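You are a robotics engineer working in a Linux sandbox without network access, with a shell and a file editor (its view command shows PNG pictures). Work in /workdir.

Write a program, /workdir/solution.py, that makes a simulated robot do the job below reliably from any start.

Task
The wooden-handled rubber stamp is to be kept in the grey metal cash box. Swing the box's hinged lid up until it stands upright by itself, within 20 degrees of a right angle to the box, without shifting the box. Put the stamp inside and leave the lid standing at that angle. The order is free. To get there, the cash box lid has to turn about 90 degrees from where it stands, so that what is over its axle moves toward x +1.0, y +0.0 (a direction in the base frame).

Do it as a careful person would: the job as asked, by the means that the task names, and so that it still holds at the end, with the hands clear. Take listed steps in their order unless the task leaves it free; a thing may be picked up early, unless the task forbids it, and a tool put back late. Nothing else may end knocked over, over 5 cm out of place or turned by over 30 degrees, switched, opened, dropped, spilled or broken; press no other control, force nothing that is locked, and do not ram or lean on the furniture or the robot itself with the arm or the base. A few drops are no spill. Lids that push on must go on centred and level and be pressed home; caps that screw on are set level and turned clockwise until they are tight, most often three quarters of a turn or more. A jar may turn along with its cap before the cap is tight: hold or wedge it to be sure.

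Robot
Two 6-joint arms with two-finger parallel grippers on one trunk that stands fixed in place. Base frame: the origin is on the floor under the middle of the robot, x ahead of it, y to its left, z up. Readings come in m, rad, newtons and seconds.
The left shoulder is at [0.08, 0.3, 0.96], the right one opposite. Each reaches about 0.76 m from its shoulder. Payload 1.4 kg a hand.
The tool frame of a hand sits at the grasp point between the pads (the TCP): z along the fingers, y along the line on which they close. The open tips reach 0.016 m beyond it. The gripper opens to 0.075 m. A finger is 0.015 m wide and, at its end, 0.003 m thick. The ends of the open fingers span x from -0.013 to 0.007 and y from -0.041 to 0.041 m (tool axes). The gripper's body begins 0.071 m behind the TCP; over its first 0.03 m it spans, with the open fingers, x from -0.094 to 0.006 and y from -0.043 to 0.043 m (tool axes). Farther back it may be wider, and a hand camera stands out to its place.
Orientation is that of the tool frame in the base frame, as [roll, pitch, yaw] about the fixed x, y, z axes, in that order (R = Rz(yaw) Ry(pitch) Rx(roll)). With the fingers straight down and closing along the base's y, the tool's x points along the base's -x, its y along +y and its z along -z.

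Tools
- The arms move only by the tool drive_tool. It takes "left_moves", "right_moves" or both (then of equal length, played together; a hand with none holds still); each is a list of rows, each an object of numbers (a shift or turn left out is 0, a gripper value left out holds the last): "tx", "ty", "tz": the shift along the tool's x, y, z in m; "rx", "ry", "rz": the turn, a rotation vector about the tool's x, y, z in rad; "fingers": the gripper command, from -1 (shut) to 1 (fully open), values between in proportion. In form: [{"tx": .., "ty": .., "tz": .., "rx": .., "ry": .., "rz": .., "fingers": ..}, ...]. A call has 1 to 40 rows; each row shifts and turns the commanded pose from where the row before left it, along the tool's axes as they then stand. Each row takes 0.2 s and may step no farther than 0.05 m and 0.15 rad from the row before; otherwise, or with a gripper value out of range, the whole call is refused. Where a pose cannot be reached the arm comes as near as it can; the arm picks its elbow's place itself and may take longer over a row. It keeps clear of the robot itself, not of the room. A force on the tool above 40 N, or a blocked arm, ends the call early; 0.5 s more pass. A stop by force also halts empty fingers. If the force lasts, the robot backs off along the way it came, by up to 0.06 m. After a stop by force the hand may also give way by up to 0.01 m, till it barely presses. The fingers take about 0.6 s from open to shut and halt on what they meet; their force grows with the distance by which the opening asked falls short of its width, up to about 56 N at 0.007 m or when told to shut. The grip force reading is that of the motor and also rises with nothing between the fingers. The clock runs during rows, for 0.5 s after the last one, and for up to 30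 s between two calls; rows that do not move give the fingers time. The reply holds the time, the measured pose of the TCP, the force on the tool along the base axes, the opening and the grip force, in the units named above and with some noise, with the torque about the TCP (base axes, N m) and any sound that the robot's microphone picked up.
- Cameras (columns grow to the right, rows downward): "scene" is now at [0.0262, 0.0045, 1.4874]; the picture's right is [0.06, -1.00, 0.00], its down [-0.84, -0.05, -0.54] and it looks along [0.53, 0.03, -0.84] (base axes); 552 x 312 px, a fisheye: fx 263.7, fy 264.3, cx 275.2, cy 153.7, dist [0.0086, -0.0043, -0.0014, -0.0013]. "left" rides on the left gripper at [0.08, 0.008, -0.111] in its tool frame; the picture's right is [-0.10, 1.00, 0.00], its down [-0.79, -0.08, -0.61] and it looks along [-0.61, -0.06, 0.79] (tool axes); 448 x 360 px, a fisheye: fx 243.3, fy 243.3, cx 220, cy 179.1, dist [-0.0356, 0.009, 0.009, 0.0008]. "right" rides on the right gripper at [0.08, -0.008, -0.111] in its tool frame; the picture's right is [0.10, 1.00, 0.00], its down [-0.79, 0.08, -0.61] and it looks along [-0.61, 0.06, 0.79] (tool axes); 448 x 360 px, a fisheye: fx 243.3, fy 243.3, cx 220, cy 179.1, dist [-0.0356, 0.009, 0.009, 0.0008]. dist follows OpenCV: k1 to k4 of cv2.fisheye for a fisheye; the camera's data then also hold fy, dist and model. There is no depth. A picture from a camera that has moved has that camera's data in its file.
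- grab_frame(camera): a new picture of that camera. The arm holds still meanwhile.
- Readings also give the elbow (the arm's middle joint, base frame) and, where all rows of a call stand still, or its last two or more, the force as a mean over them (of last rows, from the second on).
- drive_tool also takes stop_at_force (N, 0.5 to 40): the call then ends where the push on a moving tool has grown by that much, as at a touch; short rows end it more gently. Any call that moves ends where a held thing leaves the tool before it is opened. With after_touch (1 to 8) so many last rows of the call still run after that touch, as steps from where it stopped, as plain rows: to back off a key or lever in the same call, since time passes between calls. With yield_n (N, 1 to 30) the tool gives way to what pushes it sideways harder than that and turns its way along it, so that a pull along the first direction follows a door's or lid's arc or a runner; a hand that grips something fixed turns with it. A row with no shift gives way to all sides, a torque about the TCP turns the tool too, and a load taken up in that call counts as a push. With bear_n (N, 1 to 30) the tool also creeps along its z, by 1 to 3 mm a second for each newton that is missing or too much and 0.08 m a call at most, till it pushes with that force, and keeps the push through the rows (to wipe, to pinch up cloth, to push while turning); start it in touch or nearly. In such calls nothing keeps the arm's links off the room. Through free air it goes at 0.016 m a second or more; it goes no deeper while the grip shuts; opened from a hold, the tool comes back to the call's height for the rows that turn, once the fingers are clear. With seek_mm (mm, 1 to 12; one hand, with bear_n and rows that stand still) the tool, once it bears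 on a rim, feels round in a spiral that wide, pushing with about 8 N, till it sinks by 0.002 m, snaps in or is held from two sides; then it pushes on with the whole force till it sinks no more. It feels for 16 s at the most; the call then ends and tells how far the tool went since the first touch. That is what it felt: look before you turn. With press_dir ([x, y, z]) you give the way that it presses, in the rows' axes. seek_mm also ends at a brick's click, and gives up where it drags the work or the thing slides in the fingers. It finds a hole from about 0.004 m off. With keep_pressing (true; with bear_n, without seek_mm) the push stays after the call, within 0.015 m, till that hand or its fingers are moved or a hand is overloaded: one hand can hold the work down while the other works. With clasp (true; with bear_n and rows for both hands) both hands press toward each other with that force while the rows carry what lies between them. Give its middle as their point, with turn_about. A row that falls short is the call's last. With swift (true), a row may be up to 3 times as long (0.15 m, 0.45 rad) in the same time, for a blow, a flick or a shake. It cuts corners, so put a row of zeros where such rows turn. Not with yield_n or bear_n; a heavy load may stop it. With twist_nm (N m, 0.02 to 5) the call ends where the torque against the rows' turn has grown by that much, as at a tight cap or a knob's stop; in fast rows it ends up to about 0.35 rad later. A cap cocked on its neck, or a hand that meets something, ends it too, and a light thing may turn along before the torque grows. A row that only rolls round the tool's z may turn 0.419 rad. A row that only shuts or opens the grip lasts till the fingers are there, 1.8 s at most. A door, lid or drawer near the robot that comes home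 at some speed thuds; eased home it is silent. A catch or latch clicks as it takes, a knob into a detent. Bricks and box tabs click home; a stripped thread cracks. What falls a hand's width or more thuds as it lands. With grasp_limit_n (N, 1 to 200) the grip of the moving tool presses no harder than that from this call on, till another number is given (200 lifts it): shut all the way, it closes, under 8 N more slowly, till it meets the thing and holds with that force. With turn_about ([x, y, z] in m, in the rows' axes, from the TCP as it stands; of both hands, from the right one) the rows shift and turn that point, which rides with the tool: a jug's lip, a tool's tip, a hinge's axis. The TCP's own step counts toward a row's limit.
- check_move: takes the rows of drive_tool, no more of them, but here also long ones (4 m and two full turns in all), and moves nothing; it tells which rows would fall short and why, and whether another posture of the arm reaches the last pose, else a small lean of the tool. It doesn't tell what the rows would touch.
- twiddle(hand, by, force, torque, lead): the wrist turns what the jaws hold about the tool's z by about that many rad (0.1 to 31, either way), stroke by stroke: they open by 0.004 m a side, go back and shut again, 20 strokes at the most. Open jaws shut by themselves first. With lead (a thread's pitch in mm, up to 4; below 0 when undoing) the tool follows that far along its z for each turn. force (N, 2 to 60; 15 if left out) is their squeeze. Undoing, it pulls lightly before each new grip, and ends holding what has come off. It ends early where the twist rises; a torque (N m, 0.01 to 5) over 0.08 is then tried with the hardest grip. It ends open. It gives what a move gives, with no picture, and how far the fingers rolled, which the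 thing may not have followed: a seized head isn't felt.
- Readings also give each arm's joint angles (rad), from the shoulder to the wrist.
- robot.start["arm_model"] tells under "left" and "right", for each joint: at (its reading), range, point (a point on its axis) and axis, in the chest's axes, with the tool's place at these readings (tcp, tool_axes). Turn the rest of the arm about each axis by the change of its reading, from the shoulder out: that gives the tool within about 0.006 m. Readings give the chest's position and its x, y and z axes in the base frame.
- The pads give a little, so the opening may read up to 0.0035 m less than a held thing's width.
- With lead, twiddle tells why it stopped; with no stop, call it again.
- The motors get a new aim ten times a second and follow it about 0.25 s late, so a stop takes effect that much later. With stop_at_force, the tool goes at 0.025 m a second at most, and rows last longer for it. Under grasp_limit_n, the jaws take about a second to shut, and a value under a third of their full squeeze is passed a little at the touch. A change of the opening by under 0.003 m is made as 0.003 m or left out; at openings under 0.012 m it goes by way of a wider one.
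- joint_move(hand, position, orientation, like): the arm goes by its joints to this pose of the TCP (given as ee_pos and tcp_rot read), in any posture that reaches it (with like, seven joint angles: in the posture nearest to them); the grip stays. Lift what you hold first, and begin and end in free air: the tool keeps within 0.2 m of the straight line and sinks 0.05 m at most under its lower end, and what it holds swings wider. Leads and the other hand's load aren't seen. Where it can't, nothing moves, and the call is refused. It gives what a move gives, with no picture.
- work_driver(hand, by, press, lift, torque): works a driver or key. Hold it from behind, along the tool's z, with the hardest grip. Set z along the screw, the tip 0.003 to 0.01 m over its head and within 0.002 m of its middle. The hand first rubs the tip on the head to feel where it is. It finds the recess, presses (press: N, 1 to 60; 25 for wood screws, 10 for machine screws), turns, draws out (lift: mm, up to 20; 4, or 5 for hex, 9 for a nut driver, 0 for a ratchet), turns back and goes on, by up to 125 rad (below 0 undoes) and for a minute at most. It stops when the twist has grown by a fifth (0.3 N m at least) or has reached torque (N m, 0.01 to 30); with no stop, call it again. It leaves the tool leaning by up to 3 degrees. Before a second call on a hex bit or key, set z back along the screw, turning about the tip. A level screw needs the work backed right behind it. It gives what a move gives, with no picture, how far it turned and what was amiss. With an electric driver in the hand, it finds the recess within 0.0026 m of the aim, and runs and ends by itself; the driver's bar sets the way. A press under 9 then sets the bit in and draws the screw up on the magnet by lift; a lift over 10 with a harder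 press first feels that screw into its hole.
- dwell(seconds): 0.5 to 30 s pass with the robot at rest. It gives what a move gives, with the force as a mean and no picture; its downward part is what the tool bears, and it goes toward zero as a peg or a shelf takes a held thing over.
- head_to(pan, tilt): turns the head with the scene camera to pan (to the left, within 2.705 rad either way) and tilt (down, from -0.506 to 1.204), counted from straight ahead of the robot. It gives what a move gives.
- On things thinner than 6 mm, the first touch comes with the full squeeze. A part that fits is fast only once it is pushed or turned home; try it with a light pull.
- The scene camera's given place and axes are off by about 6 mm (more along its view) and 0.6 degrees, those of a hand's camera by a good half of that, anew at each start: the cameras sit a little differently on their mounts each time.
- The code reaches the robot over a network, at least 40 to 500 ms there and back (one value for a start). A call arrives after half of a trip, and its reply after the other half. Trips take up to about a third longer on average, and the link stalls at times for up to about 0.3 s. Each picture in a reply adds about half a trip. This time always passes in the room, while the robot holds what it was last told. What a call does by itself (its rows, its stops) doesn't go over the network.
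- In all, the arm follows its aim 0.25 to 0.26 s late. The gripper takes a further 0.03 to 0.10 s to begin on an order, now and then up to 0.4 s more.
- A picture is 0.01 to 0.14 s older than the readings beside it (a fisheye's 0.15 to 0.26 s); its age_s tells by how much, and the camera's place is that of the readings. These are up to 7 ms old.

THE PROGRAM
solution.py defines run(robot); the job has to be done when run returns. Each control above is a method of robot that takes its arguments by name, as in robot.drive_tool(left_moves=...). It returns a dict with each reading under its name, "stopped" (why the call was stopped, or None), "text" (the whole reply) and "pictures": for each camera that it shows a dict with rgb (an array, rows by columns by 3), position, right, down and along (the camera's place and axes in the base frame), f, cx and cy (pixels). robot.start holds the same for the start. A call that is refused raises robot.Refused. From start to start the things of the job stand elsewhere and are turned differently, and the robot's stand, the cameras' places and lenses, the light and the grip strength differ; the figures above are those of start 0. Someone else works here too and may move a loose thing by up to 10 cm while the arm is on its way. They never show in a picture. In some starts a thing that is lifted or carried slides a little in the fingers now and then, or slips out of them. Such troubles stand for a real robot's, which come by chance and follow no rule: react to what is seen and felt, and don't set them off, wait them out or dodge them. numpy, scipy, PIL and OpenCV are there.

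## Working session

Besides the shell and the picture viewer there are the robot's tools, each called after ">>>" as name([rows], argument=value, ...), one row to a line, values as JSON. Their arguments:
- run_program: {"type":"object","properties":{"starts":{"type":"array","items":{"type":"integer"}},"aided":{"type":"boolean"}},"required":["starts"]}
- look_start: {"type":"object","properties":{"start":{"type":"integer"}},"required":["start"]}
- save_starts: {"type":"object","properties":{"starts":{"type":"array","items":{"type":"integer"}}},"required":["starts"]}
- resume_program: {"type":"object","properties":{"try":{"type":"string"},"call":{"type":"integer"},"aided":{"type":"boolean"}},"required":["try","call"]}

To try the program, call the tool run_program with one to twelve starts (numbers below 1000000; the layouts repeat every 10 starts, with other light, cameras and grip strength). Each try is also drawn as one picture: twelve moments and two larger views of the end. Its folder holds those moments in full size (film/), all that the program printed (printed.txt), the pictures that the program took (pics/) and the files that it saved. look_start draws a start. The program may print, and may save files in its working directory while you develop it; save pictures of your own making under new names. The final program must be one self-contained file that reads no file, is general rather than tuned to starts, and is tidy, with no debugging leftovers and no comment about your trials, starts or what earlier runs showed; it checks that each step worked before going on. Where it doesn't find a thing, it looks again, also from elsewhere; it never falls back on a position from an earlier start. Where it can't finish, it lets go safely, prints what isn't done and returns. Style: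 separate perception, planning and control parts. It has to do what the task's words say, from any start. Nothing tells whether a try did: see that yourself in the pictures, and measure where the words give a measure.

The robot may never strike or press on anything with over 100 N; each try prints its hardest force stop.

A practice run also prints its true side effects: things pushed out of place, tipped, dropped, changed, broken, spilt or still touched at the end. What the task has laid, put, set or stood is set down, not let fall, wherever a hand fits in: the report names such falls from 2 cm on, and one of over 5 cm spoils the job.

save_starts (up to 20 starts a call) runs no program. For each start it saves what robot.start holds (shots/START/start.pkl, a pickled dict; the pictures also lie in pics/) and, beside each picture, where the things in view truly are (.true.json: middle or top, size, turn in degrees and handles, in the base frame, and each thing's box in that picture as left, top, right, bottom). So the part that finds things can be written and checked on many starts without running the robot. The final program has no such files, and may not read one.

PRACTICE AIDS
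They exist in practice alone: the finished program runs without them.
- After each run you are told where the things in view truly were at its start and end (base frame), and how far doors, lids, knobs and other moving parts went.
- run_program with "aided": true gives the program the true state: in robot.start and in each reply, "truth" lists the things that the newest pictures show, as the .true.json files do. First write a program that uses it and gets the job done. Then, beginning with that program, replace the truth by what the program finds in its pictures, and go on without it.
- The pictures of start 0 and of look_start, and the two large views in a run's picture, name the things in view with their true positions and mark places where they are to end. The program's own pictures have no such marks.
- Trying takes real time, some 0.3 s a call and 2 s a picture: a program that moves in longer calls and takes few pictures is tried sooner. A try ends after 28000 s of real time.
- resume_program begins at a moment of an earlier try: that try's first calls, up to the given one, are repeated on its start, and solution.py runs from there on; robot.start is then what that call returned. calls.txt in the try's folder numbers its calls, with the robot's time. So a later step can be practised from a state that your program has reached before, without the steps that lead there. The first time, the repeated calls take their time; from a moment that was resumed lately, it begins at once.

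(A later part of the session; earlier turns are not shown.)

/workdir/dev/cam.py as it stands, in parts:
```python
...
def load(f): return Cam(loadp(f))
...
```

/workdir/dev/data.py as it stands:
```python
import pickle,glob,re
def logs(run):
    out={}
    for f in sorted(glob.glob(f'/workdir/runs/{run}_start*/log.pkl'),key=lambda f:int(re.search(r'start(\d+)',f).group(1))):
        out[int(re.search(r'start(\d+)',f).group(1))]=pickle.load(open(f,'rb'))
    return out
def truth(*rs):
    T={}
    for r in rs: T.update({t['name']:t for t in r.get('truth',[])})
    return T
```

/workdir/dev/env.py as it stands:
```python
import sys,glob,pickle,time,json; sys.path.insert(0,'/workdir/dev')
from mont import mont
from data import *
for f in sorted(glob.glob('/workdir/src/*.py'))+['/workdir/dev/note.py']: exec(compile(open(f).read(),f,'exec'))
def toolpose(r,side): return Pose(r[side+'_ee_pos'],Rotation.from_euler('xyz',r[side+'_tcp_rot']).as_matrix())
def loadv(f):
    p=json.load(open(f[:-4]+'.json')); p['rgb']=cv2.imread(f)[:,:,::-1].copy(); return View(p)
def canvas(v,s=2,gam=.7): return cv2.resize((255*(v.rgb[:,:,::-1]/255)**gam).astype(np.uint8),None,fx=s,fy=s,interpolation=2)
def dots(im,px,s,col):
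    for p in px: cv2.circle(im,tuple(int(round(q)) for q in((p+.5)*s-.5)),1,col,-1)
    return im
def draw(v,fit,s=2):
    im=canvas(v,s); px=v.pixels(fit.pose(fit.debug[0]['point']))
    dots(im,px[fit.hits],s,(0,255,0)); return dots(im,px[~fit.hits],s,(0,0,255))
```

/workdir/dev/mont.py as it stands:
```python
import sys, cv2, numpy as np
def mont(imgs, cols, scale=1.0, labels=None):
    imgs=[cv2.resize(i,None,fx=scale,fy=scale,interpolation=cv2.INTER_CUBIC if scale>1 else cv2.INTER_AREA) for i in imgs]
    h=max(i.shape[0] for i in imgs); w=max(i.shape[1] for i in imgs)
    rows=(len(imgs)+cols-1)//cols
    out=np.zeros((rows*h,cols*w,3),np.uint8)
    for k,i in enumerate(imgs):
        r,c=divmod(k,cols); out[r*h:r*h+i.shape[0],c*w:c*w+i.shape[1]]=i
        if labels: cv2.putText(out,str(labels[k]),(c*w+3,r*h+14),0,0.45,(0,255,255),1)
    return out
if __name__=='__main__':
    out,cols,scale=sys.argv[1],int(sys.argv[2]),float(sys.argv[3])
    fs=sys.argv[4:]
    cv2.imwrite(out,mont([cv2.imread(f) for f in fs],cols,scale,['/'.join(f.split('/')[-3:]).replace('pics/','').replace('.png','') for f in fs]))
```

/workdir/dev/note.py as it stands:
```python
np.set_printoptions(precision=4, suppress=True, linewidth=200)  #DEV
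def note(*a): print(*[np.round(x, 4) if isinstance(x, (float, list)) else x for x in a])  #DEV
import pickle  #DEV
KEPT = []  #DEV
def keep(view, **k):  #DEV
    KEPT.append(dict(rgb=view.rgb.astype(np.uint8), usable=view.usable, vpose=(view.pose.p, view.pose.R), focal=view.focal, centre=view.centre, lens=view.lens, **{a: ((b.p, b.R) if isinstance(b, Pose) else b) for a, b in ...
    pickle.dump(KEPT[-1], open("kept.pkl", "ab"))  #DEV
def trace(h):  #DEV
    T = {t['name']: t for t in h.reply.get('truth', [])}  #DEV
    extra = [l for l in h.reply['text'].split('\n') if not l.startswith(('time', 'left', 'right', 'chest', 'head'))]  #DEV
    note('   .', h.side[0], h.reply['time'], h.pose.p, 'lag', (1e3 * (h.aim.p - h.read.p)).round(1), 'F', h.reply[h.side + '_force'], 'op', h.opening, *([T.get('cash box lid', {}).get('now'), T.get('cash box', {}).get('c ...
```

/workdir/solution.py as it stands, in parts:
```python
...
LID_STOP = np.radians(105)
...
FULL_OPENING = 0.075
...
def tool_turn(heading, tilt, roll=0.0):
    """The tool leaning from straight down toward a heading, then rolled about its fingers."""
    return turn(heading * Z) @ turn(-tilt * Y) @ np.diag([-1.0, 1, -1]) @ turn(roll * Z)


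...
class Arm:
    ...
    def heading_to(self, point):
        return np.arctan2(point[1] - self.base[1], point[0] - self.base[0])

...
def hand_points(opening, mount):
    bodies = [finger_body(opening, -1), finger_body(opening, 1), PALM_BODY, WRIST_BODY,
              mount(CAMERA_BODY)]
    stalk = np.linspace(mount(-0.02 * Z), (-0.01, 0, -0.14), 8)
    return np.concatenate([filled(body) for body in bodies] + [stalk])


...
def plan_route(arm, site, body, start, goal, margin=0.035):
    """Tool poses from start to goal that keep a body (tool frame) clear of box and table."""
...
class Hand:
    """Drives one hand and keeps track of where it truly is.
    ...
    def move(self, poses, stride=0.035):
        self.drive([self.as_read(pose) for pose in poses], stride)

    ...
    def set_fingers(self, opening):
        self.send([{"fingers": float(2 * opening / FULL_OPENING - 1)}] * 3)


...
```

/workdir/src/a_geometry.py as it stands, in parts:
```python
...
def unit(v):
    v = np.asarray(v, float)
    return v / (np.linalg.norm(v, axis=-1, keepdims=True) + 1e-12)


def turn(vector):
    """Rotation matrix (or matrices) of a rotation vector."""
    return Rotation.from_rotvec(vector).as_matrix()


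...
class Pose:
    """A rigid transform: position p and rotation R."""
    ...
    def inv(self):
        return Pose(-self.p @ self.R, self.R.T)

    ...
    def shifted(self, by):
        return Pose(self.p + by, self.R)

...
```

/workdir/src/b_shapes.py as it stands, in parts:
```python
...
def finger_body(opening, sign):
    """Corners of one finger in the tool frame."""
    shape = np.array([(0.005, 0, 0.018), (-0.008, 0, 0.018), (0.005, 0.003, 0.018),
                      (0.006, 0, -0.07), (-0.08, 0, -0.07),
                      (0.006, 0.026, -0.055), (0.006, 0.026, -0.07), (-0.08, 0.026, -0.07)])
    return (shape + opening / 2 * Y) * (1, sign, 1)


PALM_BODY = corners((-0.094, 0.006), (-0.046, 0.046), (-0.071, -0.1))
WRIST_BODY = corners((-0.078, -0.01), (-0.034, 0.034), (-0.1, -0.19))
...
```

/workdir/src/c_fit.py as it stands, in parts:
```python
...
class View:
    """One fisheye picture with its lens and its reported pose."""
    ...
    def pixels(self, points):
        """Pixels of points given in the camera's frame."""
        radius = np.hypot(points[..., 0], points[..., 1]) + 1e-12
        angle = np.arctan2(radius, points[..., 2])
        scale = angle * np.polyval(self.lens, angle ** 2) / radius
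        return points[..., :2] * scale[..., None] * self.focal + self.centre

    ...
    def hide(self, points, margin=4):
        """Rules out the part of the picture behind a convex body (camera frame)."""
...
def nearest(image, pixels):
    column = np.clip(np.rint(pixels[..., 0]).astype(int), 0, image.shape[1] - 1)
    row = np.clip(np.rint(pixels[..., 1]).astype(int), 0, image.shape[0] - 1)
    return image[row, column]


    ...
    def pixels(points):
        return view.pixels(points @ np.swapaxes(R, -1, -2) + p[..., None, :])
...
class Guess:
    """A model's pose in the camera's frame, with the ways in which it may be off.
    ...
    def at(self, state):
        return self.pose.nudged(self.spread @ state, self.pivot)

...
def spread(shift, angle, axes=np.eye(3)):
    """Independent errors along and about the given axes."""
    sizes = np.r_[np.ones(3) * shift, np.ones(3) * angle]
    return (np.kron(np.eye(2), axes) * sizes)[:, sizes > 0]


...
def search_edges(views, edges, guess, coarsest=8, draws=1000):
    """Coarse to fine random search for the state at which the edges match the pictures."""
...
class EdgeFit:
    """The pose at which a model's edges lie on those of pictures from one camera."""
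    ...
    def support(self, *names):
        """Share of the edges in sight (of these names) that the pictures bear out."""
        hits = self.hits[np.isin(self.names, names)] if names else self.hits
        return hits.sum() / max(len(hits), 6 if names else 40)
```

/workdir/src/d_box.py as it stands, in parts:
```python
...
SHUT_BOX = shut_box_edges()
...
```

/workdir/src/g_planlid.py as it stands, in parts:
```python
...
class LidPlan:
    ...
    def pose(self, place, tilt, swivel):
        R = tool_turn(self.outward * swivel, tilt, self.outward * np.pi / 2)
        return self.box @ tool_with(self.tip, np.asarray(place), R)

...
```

View /workdir/view/a.png

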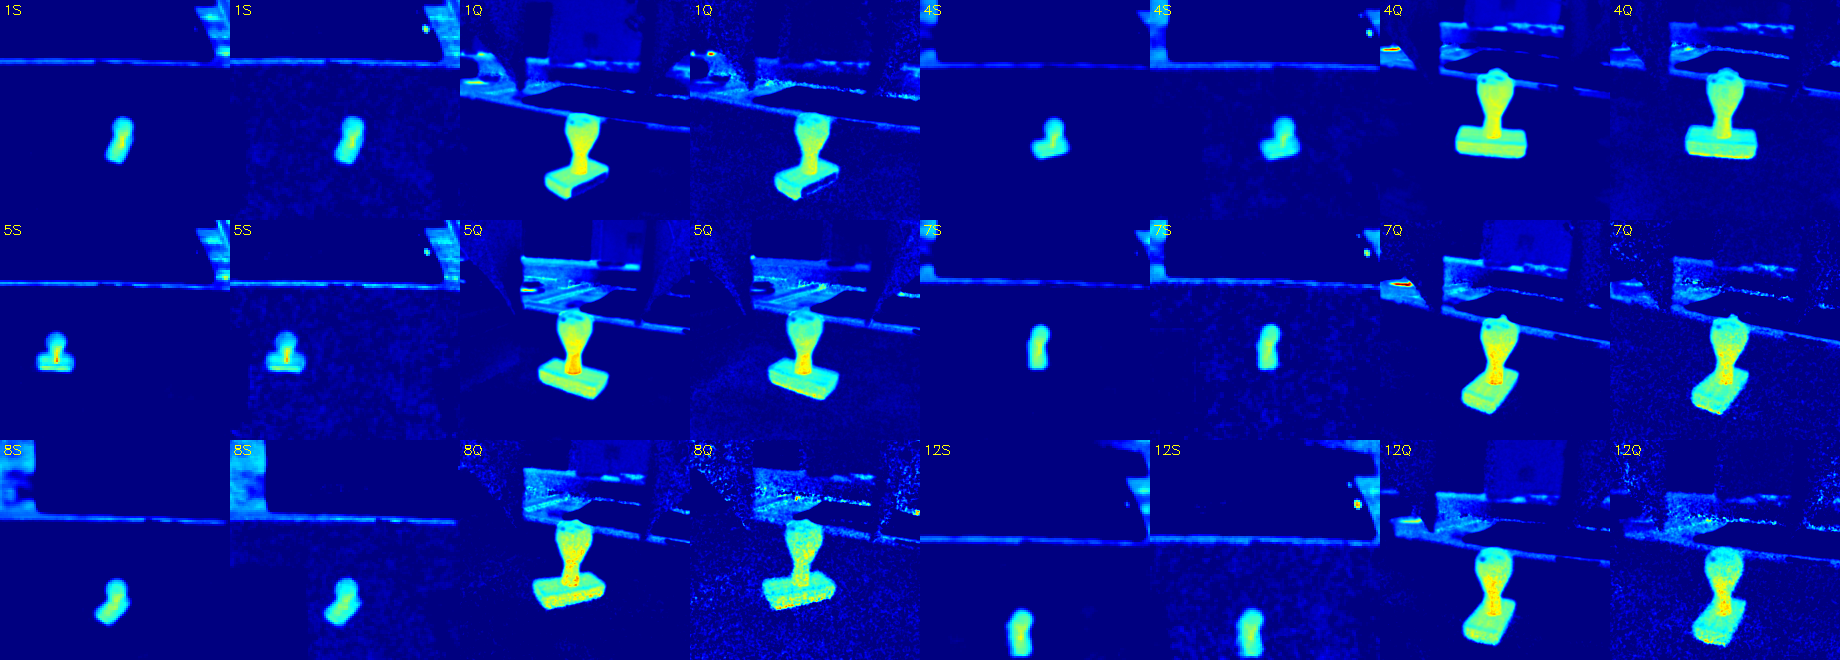

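```bash
cd /workdir && cat > /tmp/shape.py <<'E'
exec(open('/workdir/dev/env.py').read())
def wood_map(v):
    rgb=cv2.GaussianBlur(v.rgb,(0,0),0.7)
    lit=v.grey>25
    cast=np.median(rgb[lit]/rgb[lit].mean(1,keepdims=True),axis=0)
    r,g,b=np.moveaxis(rgb/cast,2,0)
    excess=np.maximum(np.minimum(r-b,2.4*(r-g)),0)
    peak=ndimage.maximum_filter(excess,5)
    ratio=ndimage.maximum_filter(excess/(r+b+16),3)
    return np.clip(2*excess/(peak+1)-0.4,0,1)*np.clip((ratio-0.13)/0.1,0,1)
HZ=np.array([0.020,0.024,0.028,0.032,0.036,0.040,0.045,0.050,0.055,0.060,0.0635,0.072])
def cover(pose,rays,soft,P):
    eye,d=pose.inv.p,rays@pose.R
    to=HZ[:,None]*Z-eye
    miss=(np.sqrt(np.maximum((to**2).sum(1)-(d@to.T)**2,0))-P[:12]).min(1)
    n=unit(np.cross(d[:,None],np.eye(3)))
    z0,z1,hy,rr,lx,lz0,lz1=P[12:]
    half=np.array([0.031,hy,(z1-z0)/2])-rr
    blk=(np.abs(n@(eye-(z0+z1)/2*Z))-np.abs(n)@half).max(1)-rr
    c=0.5-0.5*np.tanh(np.minimum(miss,blk)/soft)
    if eye[1]<-hy:
        hit=eye+d*((-hy-eye[1])/np.maximum(d[:,1],1e-3))[:,None]
        ins=np.minimum((lx-np.abs(hit[:,0]))*d[:,1]/np.hypot(d[:,0],d[:,1]),((lz1-lz0)/2-np.abs(hit[:,2]-(lz0+lz1)/2))*d[:,1]/np.hypot(d[:,2],d[:,1]))
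        c=c*(0.5-0.5*np.tanh(np.where(d[:,1]>0.02,ins,-1)/soft))
    return c
P0=np.array([.007,.007,.007,.007,.008,.009,.011,.013,.014,.015,.014,.006, .004,.019,.016,.002,.025,.005,.016])
L=logs('007'); D=[]
for s,(st,log) in L.items():
    T=truth(st,*[r for _,_,r in log])['rubber stamp']
    for tag,cam,r in log:
        if tag in 'PQ':
            v=View(r['pictures'][cam]); w=wood_map(v)
            n,lb,stt,cen=cv2.connectedComponentsWithStats(cv2.morphologyEx((w>0.5).astype(np.uint8),cv2.MORPH_OPEN,np.ones((5,5))))
            e=v.pixels(v.pose.inv(T['centre'])); k=1+np.argmax(stt[1:,4]/(30+np.linalg.norm(cen[1:]-e,axis=1))**2)
            x,y,W,H,_=stt[k]; px=np.mgrid[x-8:x+W+8,y-8:y+H+8].reshape(2,-1).T[::3]
            rays=v.rays(px); val=nearest(w,px); best=None
            for fl in (0,np.pi):
                p=v.pose.inv@Pose((*T['centre'][:2],0.76),turn((np.radians(T['yaw'])+fl)*Z))
                c=p(0.035*Z); p=p.shifted(v.rays(cen[k])*np.linalg.norm(c)-c); rg=np.linalg.norm(c)
                g=Guess(p,spread(0.02,0.1),p(0.035*Z))
                f=least_squares(lambda q:np.r_[3*(cover(g.at(q),rays,rg/243*.9,P0)-val),q],np.zeros(6),method='lm')
                if best is None or f.cost<best[0]: best=(f.cost,g.at(f.x),fl)
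            print(s,tag,round(best[0]),best[2],round(rg,3)); D.append([v,w,rays,val,best[1],rg,px])
P=P0.copy()
from scipy.sparse import lil_matrix
G=[Guess(d[4],spread(0.02,0.05),d[4](0.035*Z)) for d in D]
def res(q):
    P=P0+q[:19]*0.001
    return np.concatenate([np.r_[3*(cover(g.at(q[19+6*i:25+6*i]),d[2],d[5]/243*.9,P)-d[3]),q[19+6*i:25+6*i]] for i,(g,d) in enumerate(zip(G,D))]+[q[:19]*2])
N=19+6*len(D); S=lil_matrix((len(res(np.zeros(N))),N),dtype=int); S[:,:19]=1; o=0
for i,d in enumerate(D): S[o:o+len(d[2])+6,19+6*i:25+6*i]=1; o+=len(d[2])+6
f=least_squares(res,np.zeros(N),jac_sparsity=S,max_nfev=40); P=P0+f.x[:19]*.001; print(f.cost,P*1e3)
ims=[]
for i,(g,d) in enumerate(zip(G,D)):
    v,w=d[:2]; lo,hi=d[6].min(0),d[6].max(0); px=np.mgrid[lo[1]:hi[1],lo[0]:hi[0]][::-1].transpose(1,2,0)
    c=cover(g.at(f.x[19+6*i:25+6*i]),v.rays(px.reshape(-1,2)),d[5]/243*.9,P).reshape(px.shape[:2]); ww=nearest(w,px)
    ims.append(np.rot90((np.dstack([c,c,ww])*255).astype(np.uint8),2).copy())
cv2.imwrite('view/a.png',mont(ims,8,2))
E
time python /tmp/shape.py | tail -30
```

```text
0 P 77 0 0.307
0 Q 269 0 0.218
1 P 55 0 0.304
1 Q 193 0 0.216
2 P 62 3.141592653589793 0.303
2 Q 163 3.141592653589793 0.216
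3 P 63 0 0.305
3 Q 193 0 0.219
4 P 36 0 0.306
4 Q 156 0 0.219
5 P 52 0 0.307
5 Q 287 0 0.219
6 P 121 0 0.308
6 Q 167 0 0.218
7 P 69 3.141592653589793 0.307
7 Q 227 3.141592653589793 0.218
8 P 47 0 0.305
8 Q 222 0 0.217
9 P 84 0 0.303
9 Q 571 0 0.217
12 P 71 3.141592653589793 0.303
12 Q 148 3.141592653589793 0.215
16 P 121 0 0.307
16 Q 170 0 0.219
2156.859541817113 [ 7.      7.0001  8.4849  7.7727  7.5308  7.9313  9.4162 11.2614 12.9628 14.7462 15.9601  7.7825  4.3138 20.8967 15.3625  4.2941 25.3395  5.3275 16.582 ]
real	0m39.429s
user	0m49.240s
sys	0m0.411s
```

View /workdir/view/a.png

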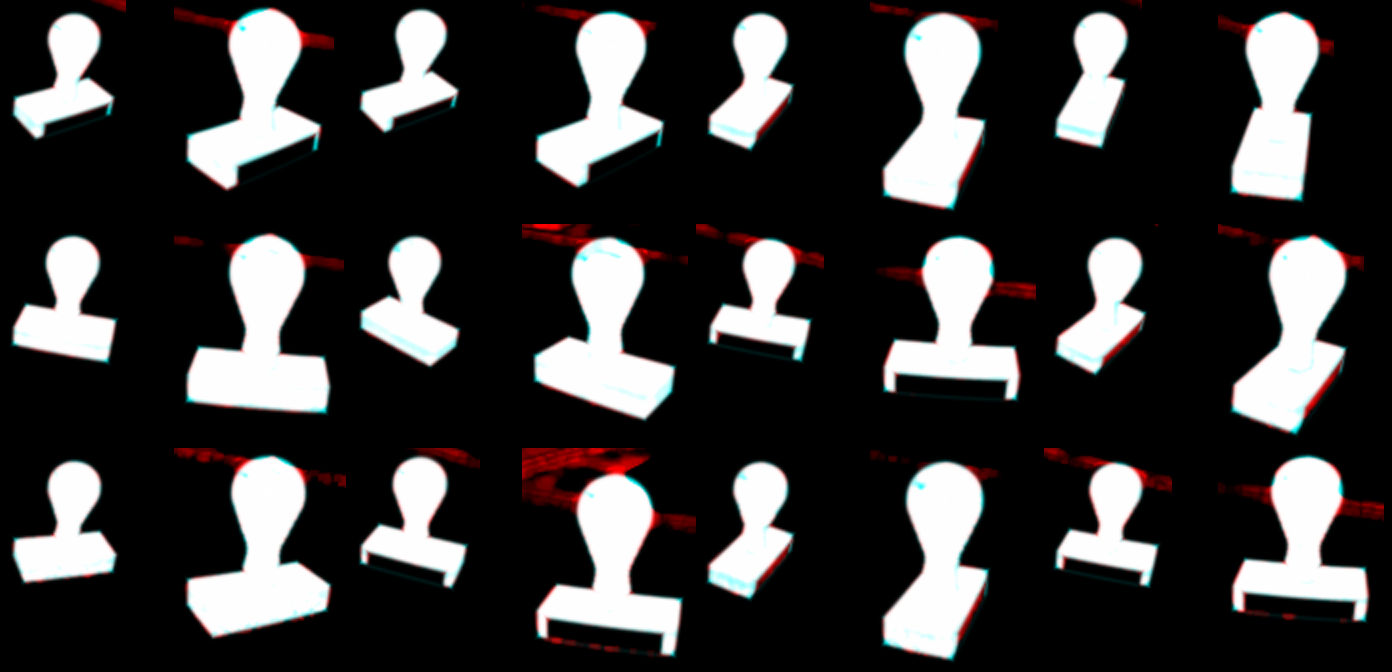

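```bash
cd /workdir && cat >> /tmp/shape.py <<'E'
i=0
for s,(st,log) in L.items():
    TT=truth(st,*[r for _,_,r in log]); T=TT['rubber stamp']; box=Pose((*TT['cash box']['centre'][:2],0.76))
    r=[r for t,c,r in log if t=='P'][0]; v=D[i][0]
    mount=Pose((0.08,-0.008,-0.111),Rotation.from_matrix(np.array([[.1,1,0],[-.79,.08,-.61],[-.61,.06,.79]]).T).as_matrix())
    for b in (finger_body(.075,-1),finger_body(.075,1),PALM_BODY,WRIST_BODY): v.hide(mount.inv(b),12)
    g=Guess(v.pose.inv@box,spread(0.014,0.06),mount.inv.p); fit=EdgeFit([v],SHUT_BOX,g,search_edges([v],SHUT_BOX,g,8))
    cam=box@fit.pose.inv; tr=cam.inv((*T['centre'][:2],0.80)); pp=G[i].at(f.x[19+6*i:25+6*i]); got=pp(0.04*Z)
    q=G[i+1].at(f.x[25+6*i:31+6*i])
    print(s,round(fit.support(),2),np.linalg.norm(tr)/np.linalg.norm(got), np.linalg.norm(v.pose.p-D[i+1][0].pose.p)/np.linalg.norm(pp.inv.p-q.inv.p), 1e3*(cam(got*0.97)-(*T['centre'][:2],0.76)), np.degrees((cam@pp).yaw)-T['yaw'], np.degrees((cam@pp).R[:2,2]))
    i+=2
E
time python /tmp/shape.py | tail -13
```

```text
2156.859541817113 [ 7.      7.0001  8.4849  7.7727  7.5308  7.9313  9.4162 11.2614 12.9628 14.7462 15.9601  7.7825  4.3138 20.8967 15.3625  4.2941 25.3395  5.3275 16.582 ]
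0 0.79 0.9838324427408882 1.0168888520915398 [-5.2814 -1.8042 39.1269] 1.5403505505475863 [0.9734 0.4078]
1 0.85 0.9966352462673386 0.9861796982877737 [-7.3425 -5.1878 41.9221] -0.12512212045524151 [0.0964 0.1007]
2 0.91 1.0283443871559907 0.9421204252783048 [-11.3332 -13.8514  46.9503] 180.00654109007212 [-0.1573  0.5271]
3 0.76 1.019408329394368 1.018923127890348 [-12.0071  -9.9146  43.8895] -0.567407077861013 [-0.3406  0.4028]
4 0.82 1.0173910659693854 0.9638407067827743 [ -9.7388 -11.0579  45.9669] -1.1519902627834853 [0.5768 0.8993]
5 0.8 0.995918498101615 0.9610830199546427 [-6.7732 -5.2982 41.5435] -0.2080153180668276 [0.2561 0.063 ]
6 0.8 0.9992370646699531 1.0411141040326561 [-7.667  -4.2657 43.4305] 0.21945757827782586 [1.3284 0.6807]
7 0.79 1.011769722525892 1.0113874706477275 [-9.7148 -8.2926 44.1806] -178.75637287959566 [0.1481 0.6758]
8 0.87 0.9942481513407927 0.976682489570917 [-6.7273 -4.476  41.1692] -0.10968288728173547 [0.6835 0.579 ]
9 0.59 1.0518551299064807 0.9914505854475985 [-23.0026 -11.3558  44.1331] -3.246278778351993 [-0.8948  0.2337]
12 0.71 1.0179738186841003 0.9673642512180949 [-9.7342 -9.5591 46.3171] 180.17142439934744 [-0.3455  0.4917]
16 0.76 1.0854595223856638 1.0816296557420353 [-26.678  -20.8828  56.5585] -1.6859456170407725 [0.6746 1.6373]
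real	0m53.211s
user	1m4.933s
sys	0m0.462s
```

```bash
cd /workdir && python - <<'E'
s=open('dev/note.py').read()
s=s.replace("def note(*a): print(*[np.round(x, 4) if isinstance(x, (float, list)) else x for x in a])  #DEV","def note(*a): print(*[np.round(x, 4) if isinstance(x, (float, list)) else x for x in a], file=open('notes.txt', 'a'))  #DEV")
open('dev/note.py','w').write(s)
s=open('dev/e2.py').read()
s+='''    R = Hand(robot, 'right'); site.lid = LID_STOP
    body = hand_points(FULL_OPENING, R.mount)
    spot = site.box((-0.035, -0.08, 0.066)); h = R.arm.heading_to(spot)
    look = Pose(site.box((-0.09, -0.20, 0.19)), tool_turn(h + 0.1, np.radians(25)))
    R.move(plan_route(R.arm, site, body, R.pose, look)); R.look()
    R.move([Pose(site.box((0.02, -0.27, 0.15)), tool_turn(h - 0.3, np.radians(45)))]); R.look()
    R.move([Pose(spot + 0.075 * Z, tool_turn(h, np.radians(45)))]); R.look()
    R.set_fingers(0.03)
    R.move([Pose(spot + 0.04 * Z, tool_turn(h, np.radians(45)))]); R.look()
'''
open('dev/e3.py','w').write(s)
E
cat src/*.py dev/note.py dev/e3.py > solution.py; rm -f dev/fits.pkl
```

```text
(no output)
```

>>> run_program(starts=[1,2,3,4,5,6,7,8,9,12], aided=true)

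```text
start 1: the program ran to its end; ended at 57 s after 48 calls; force stops 0; side effects: none; picture: runs/009_start1/film.png
truly, at the start (base frame, m): cash box lid middle [0.598, 0.15, 0.836], turned to -0.0 degrees (shut 0.0, open 105.0); rubber stamp middle [0.65, -0.163, 0.799], turned -25.0 degrees; cash box middle [0.6, 0.15, 0.786], turned -90.0 degrees
truly, at the end (base frame, m): cash box lid middle [0.599, 0.15, 0.836], turned to -0.0 degrees (shut 0.0, open 105.0); rubber stamp middle [0.65, -0.163, 0.799], turned -25.0 degrees; cash box middle [0.601, 0.15, 0.786], turned -90.0 degrees; phone main board middle [0.84, 0.26, 0.761], turned -78.0 degrees
truly, parts that move: cash box lid turns from 0 (shut) to 105 (open) degrees: -0 at the start, -0 to 0.1 on the way, -0 at the end; tweezers leg turns from 0 (shut) to 5 (open) degrees: -0 at the start, -0 to -0 on the way, -0 at the end

start 2: the program ran to its end; ended at 75 s after 47 calls; force stops 0; side effects: none; picture: runs/009_start2/film.png
truly, at the start (base frame, m): cash box lid middle [0.498, 0.15, 0.836], turned to -0.0 degrees (shut 0.0, open 105.0); rubber stamp middle [0.549, -0.115, 0.799], turned -176.0 degrees; cash box middle [0.5, 0.15, 0.786], turned -90.0 degrees; phone main board middle [0.74, 0.26, 0.761], turned -78.0 degrees; job card middle [0.695, 0.5, 0.76], turned -90.0 degrees; screen cleaning sponge middle [0.8, 0.39, 0.77]
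truly, at the end (base frame, m): cash box lid middle [0.631, 0.15, 0.894], turned to 105.0 degrees (shut 0.0, open 105.0); rubber stamp middle [0.549, -0.115, 0.799], turned -176.0 degrees; cash box middle [0.501, 0.15, 0.786], turned -90.0 degrees; coin middle [0.476, 0.12, 0.765], turned -10.0 degrees; coin middle [0.516, 0.09, 0.765], turned 30.0 degrees; coin middle [0.511, 0.165, 0.765], turned -50.0 degrees; coin middle [0.48, 0.2, 0.765], turned -90.0 degrees; phone main board middle [0.74, 0.26, 0.761], turned -78.0 degrees
truly, parts that move: cash box lid turns from 0 (shut) to 105 (open) degrees: -0 at the start, -0 to 105 on the way, 105 at the end; tweezers leg turns from 0 (shut) to 5 (open) degrees: -0 at the start, -0 to -0 on the way, -0 at the end

start 3: the program ran to its end; ended at 71 s after 47 calls; force stops 0; side effects: none; picture: runs/009_start3/film.png
truly, at the start (base frame, m): cash box lid middle [0.598, 0.15, 0.836], turned to -0.0 degrees (shut 0.0, open 105.0); rubber stamp middle [0.711, -0.085, 0.799], turned 19.0 degrees; cash box middle [0.6, 0.15, 0.786], turned -90.0 degrees
truly, at the end (base frame, m): cash box lid middle [0.598, 0.15, 0.836], turned to -0.0 degrees (shut 0.0, open 105.0); rubber stamp middle [0.711, -0.085, 0.799], turned 19.0 degrees; cash box middle [0.6, 0.15, 0.786], turned -90.0 degrees; phone main board middle [0.84, 0.26, 0.761], turned -78.0 degrees; phone battery middle [0.985, -0.056, 0.766], turned -78.0 degrees
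truly, parts that move: cash box lid turns from 0 (shut) to 105 (open) degrees: -0 at the start, -0 to -0 on the way, -0 at the end; tweezers leg turns from 0 (shut) to 5 (open) degrees: -0 at the start, -0 to -0 on the way, -0 at the end

start 4: the program ran to its end; ended at 63 s after 47 calls; force stops 0; side effects: none; picture: runs/009_start4/film.png
truly, at the start (base frame, m): cash box lid middle [0.598, 0.1, 0.836], turned to -0.0 degrees (shut 0.0, open 105.0); rubber stamp middle [0.657, -0.175, 0.799], turned 105.0 degrees; cash box middle [0.6, 0.1, 0.786], turned -90.0 degrees; job card middle [0.795, 0.45, 0.76], turned -90.0 degrees
truly, at the end (base frame, m): cash box lid middle [0.73, 0.1, 0.894], turned to 105.0 degrees (shut 0.0, open 105.0); rubber stamp middle [0.657, -0.175, 0.799], turned 105.0 degrees; cash box middle [0.6, 0.1, 0.786], turned -90.0 degrees; coin middle [0.615, 0.04, 0.765], turned 30.0 degrees; coin middle [0.575, 0.07, 0.765], turned -10.0 degrees; coin middle [0.61, 0.115, 0.765], turned -50.0 degrees; coin middle [0.58, 0.15, 0.765], turned -90.0 degrees; phone main board middle [0.84, 0.21, 0.761], turned -78.0 degrees; phone battery middle [0.985, -0.106, 0.766], turned -78.0 degrees; opened phone middle [0.988, -0.121, 0.768], turned -78.0 degrees
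truly, parts that move: cash box lid turns from 0 (shut) to 105 (open) degrees: -0 at the start, -0 to 105 on the way, 105 at the end; tweezers leg turns from 0 (shut) to 5 (open) degrees: -0 at the start, -0 to -0 on the way, -0 at the end

start 5: the program ran to its end; ended at 70 s after 47 calls; force stops 0; side effects: none; picture: runs/009_start5/film.png
truly, at the start (base frame, m): cash box lid middle [0.598, 0.15, 0.836], turned to -0.0 degrees (shut 0.0, open 105.0); rubber stamp middle [0.664, -0.042, 0.799], turned 86.0 degrees; cash box middle [0.6, 0.15, 0.786], turned -90.0 degrees
truly, at the end (base frame, m): cash box lid middle [0.598, 0.15, 0.836], turned to -0.0 degrees (shut 0.0, open 105.0); rubber stamp middle [0.664, -0.042, 0.799], turned 86.0 degrees; cash box middle [0.6, 0.15, 0.786], turned -90.0 degrees; phone main board middle [0.84, 0.26, 0.761], turned -78.0 degrees; phone battery middle [0.985, -0.056, 0.766], turned -78.0 degrees
truly, parts that move: cash box lid turns from 0 (shut) to 105 (open) degrees: -0 at the start, -0 to -0 on the way, -0 at the end; tweezers leg turns from 0 (shut) to 5 (open) degrees: -0 at the start, -0 to -0 on the way, -0 at the end

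start 6: the program ran to its end; ended at 56 s after 47 calls; force stops 0; side effects: none; picture: runs/009_start6/film.png
truly, at the start (base frame, m): cash box lid middle [0.548, 0.05, 0.836], turned to -0.0 degrees (shut 0.0, open 105.0); rubber stamp middle [0.71, -0.196, 0.799], turned -79.0 degrees; cash box middle [0.55, 0.05, 0.786], turned -90.0 degrees; job card middle [0.745, 0.4, 0.76], turned -90.0 degrees; phone main board middle [0.79, 0.16, 0.761], turned -78.0 degrees
truly, at the end (base frame, m): cash box lid middle [0.68, 0.05, 0.894], turned to 105.0 degrees (shut 0.0, open 105.0); rubber stamp middle [0.71, -0.196, 0.799], turned -79.0 degrees; cash box middle [0.55, 0.05, 0.786], turned -90.0 degrees; coin middle [0.565, -0.01, 0.765], turned 30.0 degrees; coin middle [0.525, 0.02, 0.765], turned -10.0 degrees; coin middle [0.56, 0.065, 0.765], turned -50.0 degrees; coin middle [0.53, 0.1, 0.765], turned -90.0 degrees; phone main board middle [0.79, 0.16, 0.761], turned -78.0 degrees; phone battery middle [0.935, -0.156, 0.766], turned -78.0 degrees
truly, parts that move: cash box lid turns from 0 (shut) to 105 (open) degrees: -0 at the start, -0 to 105 on the way, 105 at the end; tweezers leg turns from 0 (shut) to 5 (open) degrees: -0 at the start, -0 to -0 on the way, -0 at the end

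start 7: the program ran to its end; ended at 73 s after 48 calls; force stops 0; side effects: none; picture: runs/009_start7/film.png
truly, at the start (base frame, m): cash box lid middle [0.598, 0.1, 0.836], turned to -0.0 degrees (shut 0.0, open 105.0); rubber stamp middle [0.682, -0.16, 0.799], turned 177.0 degrees; cash box middle [0.6, 0.1, 0.786], turned -90.0 degrees; job card middle [0.795, 0.45, 0.76], turned -90.0 degrees
truly, at the end (base frame, m): cash box lid middle [0.73, 0.1, 0.894], turned to 105.0 degrees (shut 0.0, open 105.0); rubber stamp middle [0.682, -0.16, 0.799], turned 177.0 degrees; cash box middle [0.6, 0.1, 0.786], turned -90.0 degrees; coin middle [0.615, 0.04, 0.765], turned 30.0 degrees; coin middle [0.575, 0.07, 0.765], turned -10.0 degrees; coin middle [0.61, 0.115, 0.765], turned -50.0 degrees; coin middle [0.58, 0.15, 0.765], turned -90.0 degrees; phone main board middle [0.84, 0.21, 0.761], turned -78.0 degrees; phone battery middle [0.985, -0.106, 0.766], turned -78.0 degrees
truly, parts that move: cash box lid turns from 0 (shut) to 105 (open) degrees: -0 at the start, -0 to 105 on the way, 105 at the end; tweezers leg turns from 0 (shut) to 5 (open) degrees: -0 at the start, -0 to -0 on the way, -0 at the end

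start 8: the program ran to its end; ended at 71 s after 47 calls; force stops 0; side effects: none; picture: runs/009_start8/film.png
truly, at the start (base frame, m): cash box lid middle [0.548, 0.05, 0.836], turned to -0.0 degrees (shut 0.0, open 105.0); rubber stamp middle [0.601, -0.148, 0.799], turned 138.0 degrees; cash box middle [0.55, 0.05, 0.786], turned -90.0 degrees; job card middle [0.745, 0.4, 0.76], turned -90.0 degrees; phone main board middle [0.79, 0.16, 0.761], turned -78.0 degrees
truly, at the end (base frame, m): cash box lid middle [0.68, 0.05, 0.894], turned to 105.0 degrees (shut 0.0, open 105.0); rubber stamp middle [0.601, -0.148, 0.799], turned 138.0 degrees; cash box middle [0.55, 0.05, 0.786], turned -90.0 degrees; coin middle [0.565, -0.01, 0.765], turned 30.0 degrees; coin middle [0.525, 0.02, 0.765], turned -10.0 degrees; coin middle [0.56, 0.065, 0.765], turned -50.0 degrees; coin middle [0.53, 0.1, 0.765], turned -90.0 degrees; phone main board middle [0.79, 0.16, 0.761], turned -78.0 degrees; phone battery middle [0.935, -0.156, 0.766], turned -78.0 degrees; opened phone middle [0.938, -0.171, 0.768], turned -78.0 degrees; roll of masking tape middle [0.925, 0.155, 0.772], turned -90.0 degrees
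truly, parts that move: cash box lid turns from 0 (shut) to 105 (open) degrees: -0 at the start, -0 to 105 on the way, 105 at the end; tweezers leg turns from 0 (shut) to 5 (open) degrees: -0 at the start, -0 to -0 on the way, -0 at the end

start 9: the program ran to its end; ended at 61 s after 47 calls; force stops 0; side effects: none; picture: runs/009_start9/film.png
truly, at the start (base frame, m): cash box lid middle [0.548, 0.1, 0.836], turned to -0.0 degrees (shut 0.0, open 105.0); rubber stamp middle [0.679, -0.085, 0.799], turned -78.0 degrees; cash box middle [0.55, 0.1, 0.786], turned -90.0 degrees; job card middle [0.745, 0.45, 0.76], turned -90.0 degrees; phone main board middle [0.79, 0.21, 0.761], turned -78.0 degrees
truly, at the end (base frame, m): cash box lid middle [0.68, 0.1, 0.894], turned to 105.0 degrees (shut 0.0, open 105.0); rubber stamp middle [0.679, -0.085, 0.799], turned -78.0 degrees; cash box middle [0.55, 0.1, 0.786], turned -90.0 degrees; coin middle [0.565, 0.04, 0.765], turned 30.0 degrees; coin middle [0.525, 0.07, 0.765], turned -10.0 degrees; coin middle [0.56, 0.115, 0.765], turned -50.0 degrees; coin middle [0.53, 0.15, 0.765], turned -90.0 degrees; phone main board middle [0.79, 0.21, 0.761], turned -78.0 degrees; opened phone middle [0.938, -0.121, 0.768], turned -78.0 degrees
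truly, parts that move: cash box lid turns from 0 (shut) to 105 (open) degrees: -0 at the start, -0 to 105 on the way, 105 at the end; tweezers leg turns from 0 (shut) to 5 (open) degrees: -0 at the start, -0 to -0 on the way, -0 at the end

start 12: the program ran to its end; ended at 73 s after 47 calls; force stops 0; side effects: none; picture: runs/009_start12/film.png
truly, at the start (base frame, m): cash box lid middle [0.498, 0.15, 0.836], turned to -0.0 degrees (shut 0.0, open 105.0); rubber stamp middle [0.549, -0.115, 0.799], turned -176.0 degrees; cash box middle [0.5, 0.15, 0.786], turned -90.0 degrees; phone main board middle [0.74, 0.26, 0.761], turned -78.0 degrees; job card middle [0.695, 0.5, 0.76], turned -90.0 degrees; screen cleaning sponge middle [0.8, 0.39, 0.77]
truly, at the end (base frame, m): cash box lid middle [0.63, 0.15, 0.894], turned to 105.0 degrees (shut 0.0, open 105.0); rubber stamp middle [0.549, -0.115, 0.799], turned -176.0 degrees; cash box middle [0.5, 0.15, 0.786], turned -90.0 degrees; coin middle [0.475, 0.12, 0.765], turned -10.0 degrees; coin middle [0.515, 0.09, 0.765], turned 30.0 degrees; coin middle [0.51, 0.165, 0.765], turned -50.0 degrees; coin middle [0.48, 0.2, 0.765], turned -90.0 degrees; phone main board middle [0.74, 0.26, 0.761], turned -78.0 degrees
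truly, parts that move: cash box lid turns from 0 (shut) to 105 (open) degrees: -0 at the start, -0 to 105 on the way, 105 at the end; tweezers leg turns from 0 (shut) to 5 (open) degrees: -0 at the start, -0 to -0 on the way, -0 at the end
```

```bash
cd /workdir && for s in 1 3 5 4; do echo == $s; head -28 runs/009_start$s/notes.txt | grep -v "^scene" | sed 's/ op 0.07[0-9]*//; s/-90.0 .*//' | cut -c1-150; done
```

```text
== 1
plan [74.  8.]
   . l 8.1 [0.4519 0.1544 0.9292] lag [-1.  -0.4  3.7] F [ 2.  -1.4 -1.5] -0.0 [0.6   0.15  0.786] 
mount support 0.8182 [-0.088  -0.1247 -0.0724 -0.1771  0.0434  0.231 ]
locate 0.9919 1.0 0.9524 1.0 [1.5202 4.1783 5.6597] [0.9381 0.2794 4.3114]
   . l 11.7 [0.48   0.1299 0.845 ] lag [ 1.6  1.3 -1.4] F [-2.2  0.6  2.8] -0.0 [0.6   0.15  0.786] 
locate 1.0 1.0 1.0 1.0 [3.9214 2.2431 5.3493] [ 0.9594 -0.1563  4.8428]
tip [-27.4568 -24.0458  37.0384] -4.9097 198.184
   . l 13.8 [0.5008 0.131  0.8506] lag [ 0.5  1.5 -2.5] F [-2.5  1.6  2.3] -0.0 [0.6   0.15  0.786] 
locate 0.9688 0.9508 1.0 1.0 [4.226  2.1445 4.8986] [ 0.8713 -0.5432  4.788 ]
tip [ -7.9577 -21.6273  42.7258] -3.625 178.3145
   . l 15.9 [0.5068 0.1335 0.8503] lag [ 1.9 -0.6  2.7] F [-1.9  0.1 -0.9] -0.0 [0.6   0.15  0.786] 
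tip [ -2.6337 -18.7242  42.7556] -3.7267 172.9995
   . l 17.1 [0.508  0.1321 0.8559] lag [ 2.3 -1.5  9.1] F [-0.1 -0.4 -2.8] -0.0 [0.6   0.15  0.786] 
tip [ -2.0918 -19.7044  48.2487] -1.9141 172.1879
   . l 18.3 [0.5082 0.1318 0.8635] lag [ 3.2 -2.5 13.5] F [-0.6  0.4 -3.3] -0.0 [0.6   0.15  0.786] 
tip [ -2.466  -19.5766  55.7684] 0.5875 172.4751
   . l 19.4 [0.5063 0.132  0.8653] lag [ 6.6 -4.1 23.7] F [-2.7  2.3 -3.5] 0.1 [0.6   0.15  0.786] 
tip [ -5.7207 -18.5177  57.4217] 1.1155 175.754
   . l 20.6 [0.5077 0.1322 0.8711] lag [ 9.9 -6.7 29.9] F [-3.3  2.1 -5.6] -0.0 [0.6   0.15  0.786] 
tip [ -5.3504 -17.4737  63.1637] 2.9915 175.5897
   . l 21.8 [0.5205 0.1215 0.9007] lag [ 1.5  0.4 12.3] F [ 1.8 -1.2 -2. ] -0.0 [0.601 0.15  0.786] 
tip [  9.7499 -30.0695  92.9575] 13.6638 164.9175
   . l 23.1 [0.522  0.1287 0.9278] lag [0.1 2.2 6.1] F [ 2.9 -2.4 -2.5] -0.0 [0.601 0.15  0.786] 
tip [ 13.1555 -23.2055 120.3669] 22.9351 170.3078
   . l 24.6 [0.528  0.1324 0.9423] lag [2.8 0.6 9.8] F [-1.2 -0.6 -2.7] -0.0 [0.601 0.15  0.786] 
tip [ 19.6855 -19.1689 134.9735] 28.3111 170.7371
   . l 25.9 [0.5395 0.1296 0.9607] lag [2.6 1.5 8.5] F [ 2.9 -3.2 -3.1] -0.0 [0.601 0.15  0.786] 
== 3
plan [74.  8.]
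   . l 9.2 [0.4521 0.1616 0.9252] lag [0.9 0.9 5.3] F [ 1.5 -0.9 -0.5] -0.0 [0.6   0.15  0.786] 
mount support 0.8485 [-0.6973  0.0696 -0.5494 -0.0291 -0.3535 -0.0569]
locate 0.9683 1.0 0.8333 1.0 [ 4.0058 12.555   3.7781] [1.272  0.5061 4.0518]
   . l 13.3 [0.4826 0.1393 0.8446] lag [ 1.1  0.4 -3.4] F [-0.7  1.3  2.5] -0.0 [0.6   0.15  0.786] 
locate 1.0 1.0 1.0 1.0 [ 6.3841 10.1024  2.4292] [1.2601 0.1052 4.4927]
tip [-26.7168 -23.7578  38.0481] -4.636 197.3625
   . l 16.1 [0.503  0.1399 0.8486] lag [-0.2  0.2 -4.9] F [-2.1  1.1  1.8] -0.0 [0.6   0.15  0.786] 
locate 0.9897 0.9836 1.0 1.0 [ 6.4312 10.061   1.8984] [ 1.1488 -0.2583  4.5649]
tip [ -8.045  -21.2079  43.0303] -3.5257 178.3826
   . l 18.8 [0.5094 0.1393 0.8492] lag [ 0.5  1.  -1. ] F [-2.1  0.4 -0.2] -0.0 [0.6   0.15  0.786] 
tip [ -2.0462 -21.5929  44.0557] -3.308 172.3334
   . l 20.3 [0.5106 0.1405 0.8559] lag [0.3 0.4 4.3] F [ 1.6 -1.  -2.2] -0.0 [0.6   0.15  0.786] 
tip [ -1.1727 -20.1423  50.6984] -1.105 171.2045
   . l 21.8 [0.509  0.1407 0.8614] lag [ 2.1 -0.7 10.8] F [ 2.  -2.5 -5.2] -0.0 [0.6   0.15  0.786] 
tip [ -3.6542 -19.4049  56.0634] 0.6808 173.6665
   . l 23.2 [0.5074 0.1418 0.8635] lag [ 6.4 -3.3 20.7] F [-0.6 -0.5 -5. ] -0.0 [0.6   0.15  0.786] 
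tip [ -6.4657 -17.5153  58.0222] 1.3057 176.5116
   . l 24.7 [0.5089 0.1415 0.87  ] lag [10.3 -6.5 26.2] F [-3.5  1.5 -5.5] -0.0 [0.6   0.15  0.786] 
tip [ -5.799  -17.077   64.4648] 3.4066 176.1101
   . l 26.3 [0.5257 0.1297 0.9105] lag [2.  1.4 6. ] F [ 0.2  0.9 -1.4] -0.0 [0.6   0.15  0.786] 
tip [ 13.6524 -31.0156 105.257 ] 18.1512 164.5353
   . l 28.6 [0.5285 0.1401 0.9314] lag [0.3 0.8 5.8] F [ 3.  -2.  -2.6] -0.0 [0.6   0.15  0.786] 
tip [ 17.8334 -20.276  126.4028] 25.4457 168.5136
   . l 30.3 [0.5345 0.139  0.9472] lag [2.3 1.1 8.6] F [-1.1  0.1 -2.6] -0.0 [0.6   0.15  0.786] 
tip [ 24.3919 -21.289  142.3185] 31.2389 170.2994
   . l 31.9 [0.548  0.1403 0.9619] lag [2.5 0.  9. ] F [ 0.3  0.5 -2.7] -0.0 [0.6   0.15  0.786] 
== 5
plan [74.  8.]
   . l 9.3 [0.4566 0.1492 0.9222] lag [ 0.4 -1.6  3.6] F [ 1.7 -2.  -1.1] -0.0 [0.6   0.15  0.786] 
mount support 0.8864 [ 1.6677 -0.0384 -0.1821 -0.8742  0.0663 -0.2447]
locate 1.0 1.0 1.0 1.0 [ 4.0539 -4.9069  4.3649] [-0.9222  1.4608  3.5522]
   . l 13.4 [0.4859 0.1238 0.838 ] lag [ 2.   1.1 -1.5] F [-2.6  0.2  2.6] -0.0 [0.6   0.15  0.786] 
locate 0.8763 0.8197 1.0 0.9444 [ 4.5473 -5.8371  2.6172] [-0.1866  1.1792  3.9493]
tip [-30.2811 -22.872   35.6484] -5.2353 201.1202
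   . l 16.1 [0.5067 0.1249 0.8447] lag [ 1.3  1.2 -3.8] F [-1.7  0.4  1.4] -0.0 [0.6   0.15  0.786] 
locate 0.9794 0.9672 1.0 1.0 [ 4.0694 -5.9033  2.2034] [-0.3412  1.0297  3.9931]
tip [ -9.2444 -21.6157  43.9188] -3.2191 179.5276
   . l 19.0 [0.5145 0.1263 0.8472] lag [ 1.4  0.4 -2.6] F [-3.4  1.   0. ] -0.0 [0.6   0.15  0.786] 
tip [ -1.0325 -20.1528  46.8188] -2.4043 171.1832
   . l 20.4 [0.5146 0.1264 0.8503] lag [ 1.4 -0.6  6.3] F [ 0.2 -0.9 -3.5] -0.0 [0.6   0.15  0.786] 
tip [ -1.4984 -19.5605  49.8194] -1.3964 171.5494
   . l 21.8 [0.5138 0.1256 0.8563] lag [ 2.7 -1.2 12.3] F [ 1.5 -0.8 -3.7] -0.0 [0.6   0.15  0.786] 
tip [ -3.0331 -19.9015  55.7093] 0.566 173.0415
   . l 23.2 [0.5121 0.126  0.8577] lag [ 6.4 -2.7 22.9] F [ 0.4  0.4 -5.9] 0.0 [0.6   0.15  0.786] 
tip [ -6.0885 -18.6681  56.9517] 0.9603 176.1132
   . l 24.7 [0.5128 0.1268 0.8652] lag [10.8 -5.8 27.4] F [-2.2  0.5 -4.6] -0.0 [0.6   0.15  0.786] 
tip [ -6.2559 -17.2784  64.3859] 3.3723 176.5617
   . l 26.3 [0.5298 0.116  0.9051] lag [2.3 1.3 7.8] F [-0.9 -0.5 -2.4] -0.0 [0.6   0.15  0.786] 
tip [ 13.394  -30.2342 104.5817] 17.8998 164.572
   . l 28.4 [0.5334 0.1238 0.9288] lag [-0.3  2.6  4.9] F [ 2.4 -3.2 -2.5] -0.0 [0.6   0.15  0.786] 
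tip [ 18.4558 -22.1388 128.5311] 26.1885 168.8802
   . l 30.0 [0.5396 0.1266 0.9441] lag [2.  0.9 7.9] F [-2.3  1.6 -1.6] -0.0 [0.6   0.15  0.786] 
tip [ 25.2118 -19.0957 143.9418] 31.8484 170.4499
   . l 31.6 [0.5545 0.1247 0.9623] lag [1.4 0.9 4.3] F [-2.4  0.3 -0.5] -0.0 [0.6   0.15  0.786] 
== 4
plan [74.  8.]
   . l 8.8 [0.4522 0.094  0.9208] lag [-0.7  0.1  2.7] F [ 2.3 -1.2 -0.2] -0.0 [0.6   0.1   0.786] 
mount support 0.8561 [-0.2956  0.0301 -1.4723 -0.1337 -0.0642 -0.4806]
locate 0.9903 1.0 0.9167 1.0 [ -9.4553 -10.6781   1.3074] [-0.9212 -1.1943 -4.8372]
   . l 12.6 [0.4799 0.0719 0.8367] lag [ 2.5 -0.4 -2.6] F [-2.3  2.2  1.6] -0.0 [0.6   0.1   0.786] 
locate 1.0 1.0 1.0 1.0 [-9.4688 -9.9744  1.6927] [-0.845  -1.0974 -4.6231]
tip [-30.7382 -19.7626  38.8964] -4.3028 201.3056
   . l 15.1 [0.5012 0.0707 0.8415] lag [ 1.8  0.7 -3.8] F [-2.5  1.1  1.9] -0.0 [0.6   0.1   0.786] 
locate 0.9574 0.9492 1.0 0.9444 [-10.2018  -9.5426   1.8515] [-0.9855 -0.9635 -4.5852]
tip [ -9.5992 -21.7097  43.5572] -3.3277 179.9026
   . l 17.3 [0.5082 0.072  0.8452] lag [ 2.8  0.8 -2.9] F [-2.6  1.7  2.3] -0.0 [0.6   0.1   0.786] 
tip [ -1.7519 -21.1098  47.0828] -2.3063 171.8911
   . l 18.6 [0.5083 0.0735 0.8471] lag [ 3.5 -0.6  7.2] F [ 0.1 -1.4 -2.9] -0.0 [0.6   0.1   0.786] 
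tip [ -2.2031 -19.0766  48.8829] -1.7021 172.2791
   . l 19.9 [0.5085 0.0736 0.8536] lag [ 4.5 -2.6 12.7] F [ 1.1  0.  -4.7] -0.0 [0.6   0.1   0.786] 
tip [ -2.6399 -18.5377  55.2856] 0.4267 172.6447
   . l 21.1 [0.5075 0.0738 0.8552] lag [ 7.2 -5.2 23.1] F [-0.1 -0.1 -6.2] 0.2 [0.6   0.1   0.786] 
tip [ -4.988  -17.4207  56.7275] 0.893 175.0092
   . l 22.4 [0.5093 0.0718 0.863 ] lag [ 9.4 -6.8 27.3] F [-0.5  0.5 -5.5] 2.8 [0.6   0.1   0.786] 
tip [ -3.8607 -18.856   64.4824] 3.4503 174.1764
   . l 23.9 [0.5151 0.0692 0.8843] lag [10.3 -6.2 26.4] F [-2.2  0.7 -4.1] 10.1 [0.6   0.1   0.786] 
tip [  2.0677 -21.5645  85.7974] 10.7218 170.9161
   . l 25.7 [0.5193 0.0685 0.9032] lag [11.4 -5.  27.3] F [-3.4  1.4 -3.8] 16.5 [0.6   0.1   0.786] 
tip [  6.7128 -21.9754 104.7684] 17.2712 170.9975
   . l 27.1 [0.5281 0.0682 0.9277] lag [10.3 -3.7 21.8] F [-3.3  0.3 -3. ] 25.4 [0.6   0.1   0.786] 
tip [ 16.6346 -22.3117 129.4226] 26.1872 170.9079
   . l 28.6 [0.5405 0.0677 0.9512] lag [ 8.1 -1.9 15.8] F [-2.4 -0.6 -0.8] 34.6 [0.6   0.1   0.786] 
```

```bash
cd /workdir && cat >> dev/env.py <<'E'
def kept(run):
    out=[]; f=open(f'/workdir/runs/{run}/kept.pkl','rb')
    while True:
        try: k=pickle.load(f)
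        except EOFError: return out
        v=View.__new__(View); v.rgb=k['rgb'].astype(np.float32); v.grey=v.rgb.mean(2); v.usable=k['usable']; v.pose=Pose(*k['vpose']); v.focal,v.centre,v.lens=k['focal'],k['centre'],k['lens']
        out.append((v,{a:(Pose(*b) if isinstance(b,tuple) else b) for a,b in k.items()}))
E
cat > /tmp/t.py <<'E'
exec(open('/workdir/dev/env.py').read())
ims=[];lab=[]
for s in (1,3,5,4):
    K=kept(f'009_start{s}')
    for i in (2,3):
        ims.append(np.rot90(canvas(K[i][0],1),1)[130:400,20:290].copy()); lab.append(f'{s} {i}')
cv2.imwrite('view/a.png',mont(ims,4,1.6,lab))
E
python /tmp/t.py
```

```text
(no output)
```

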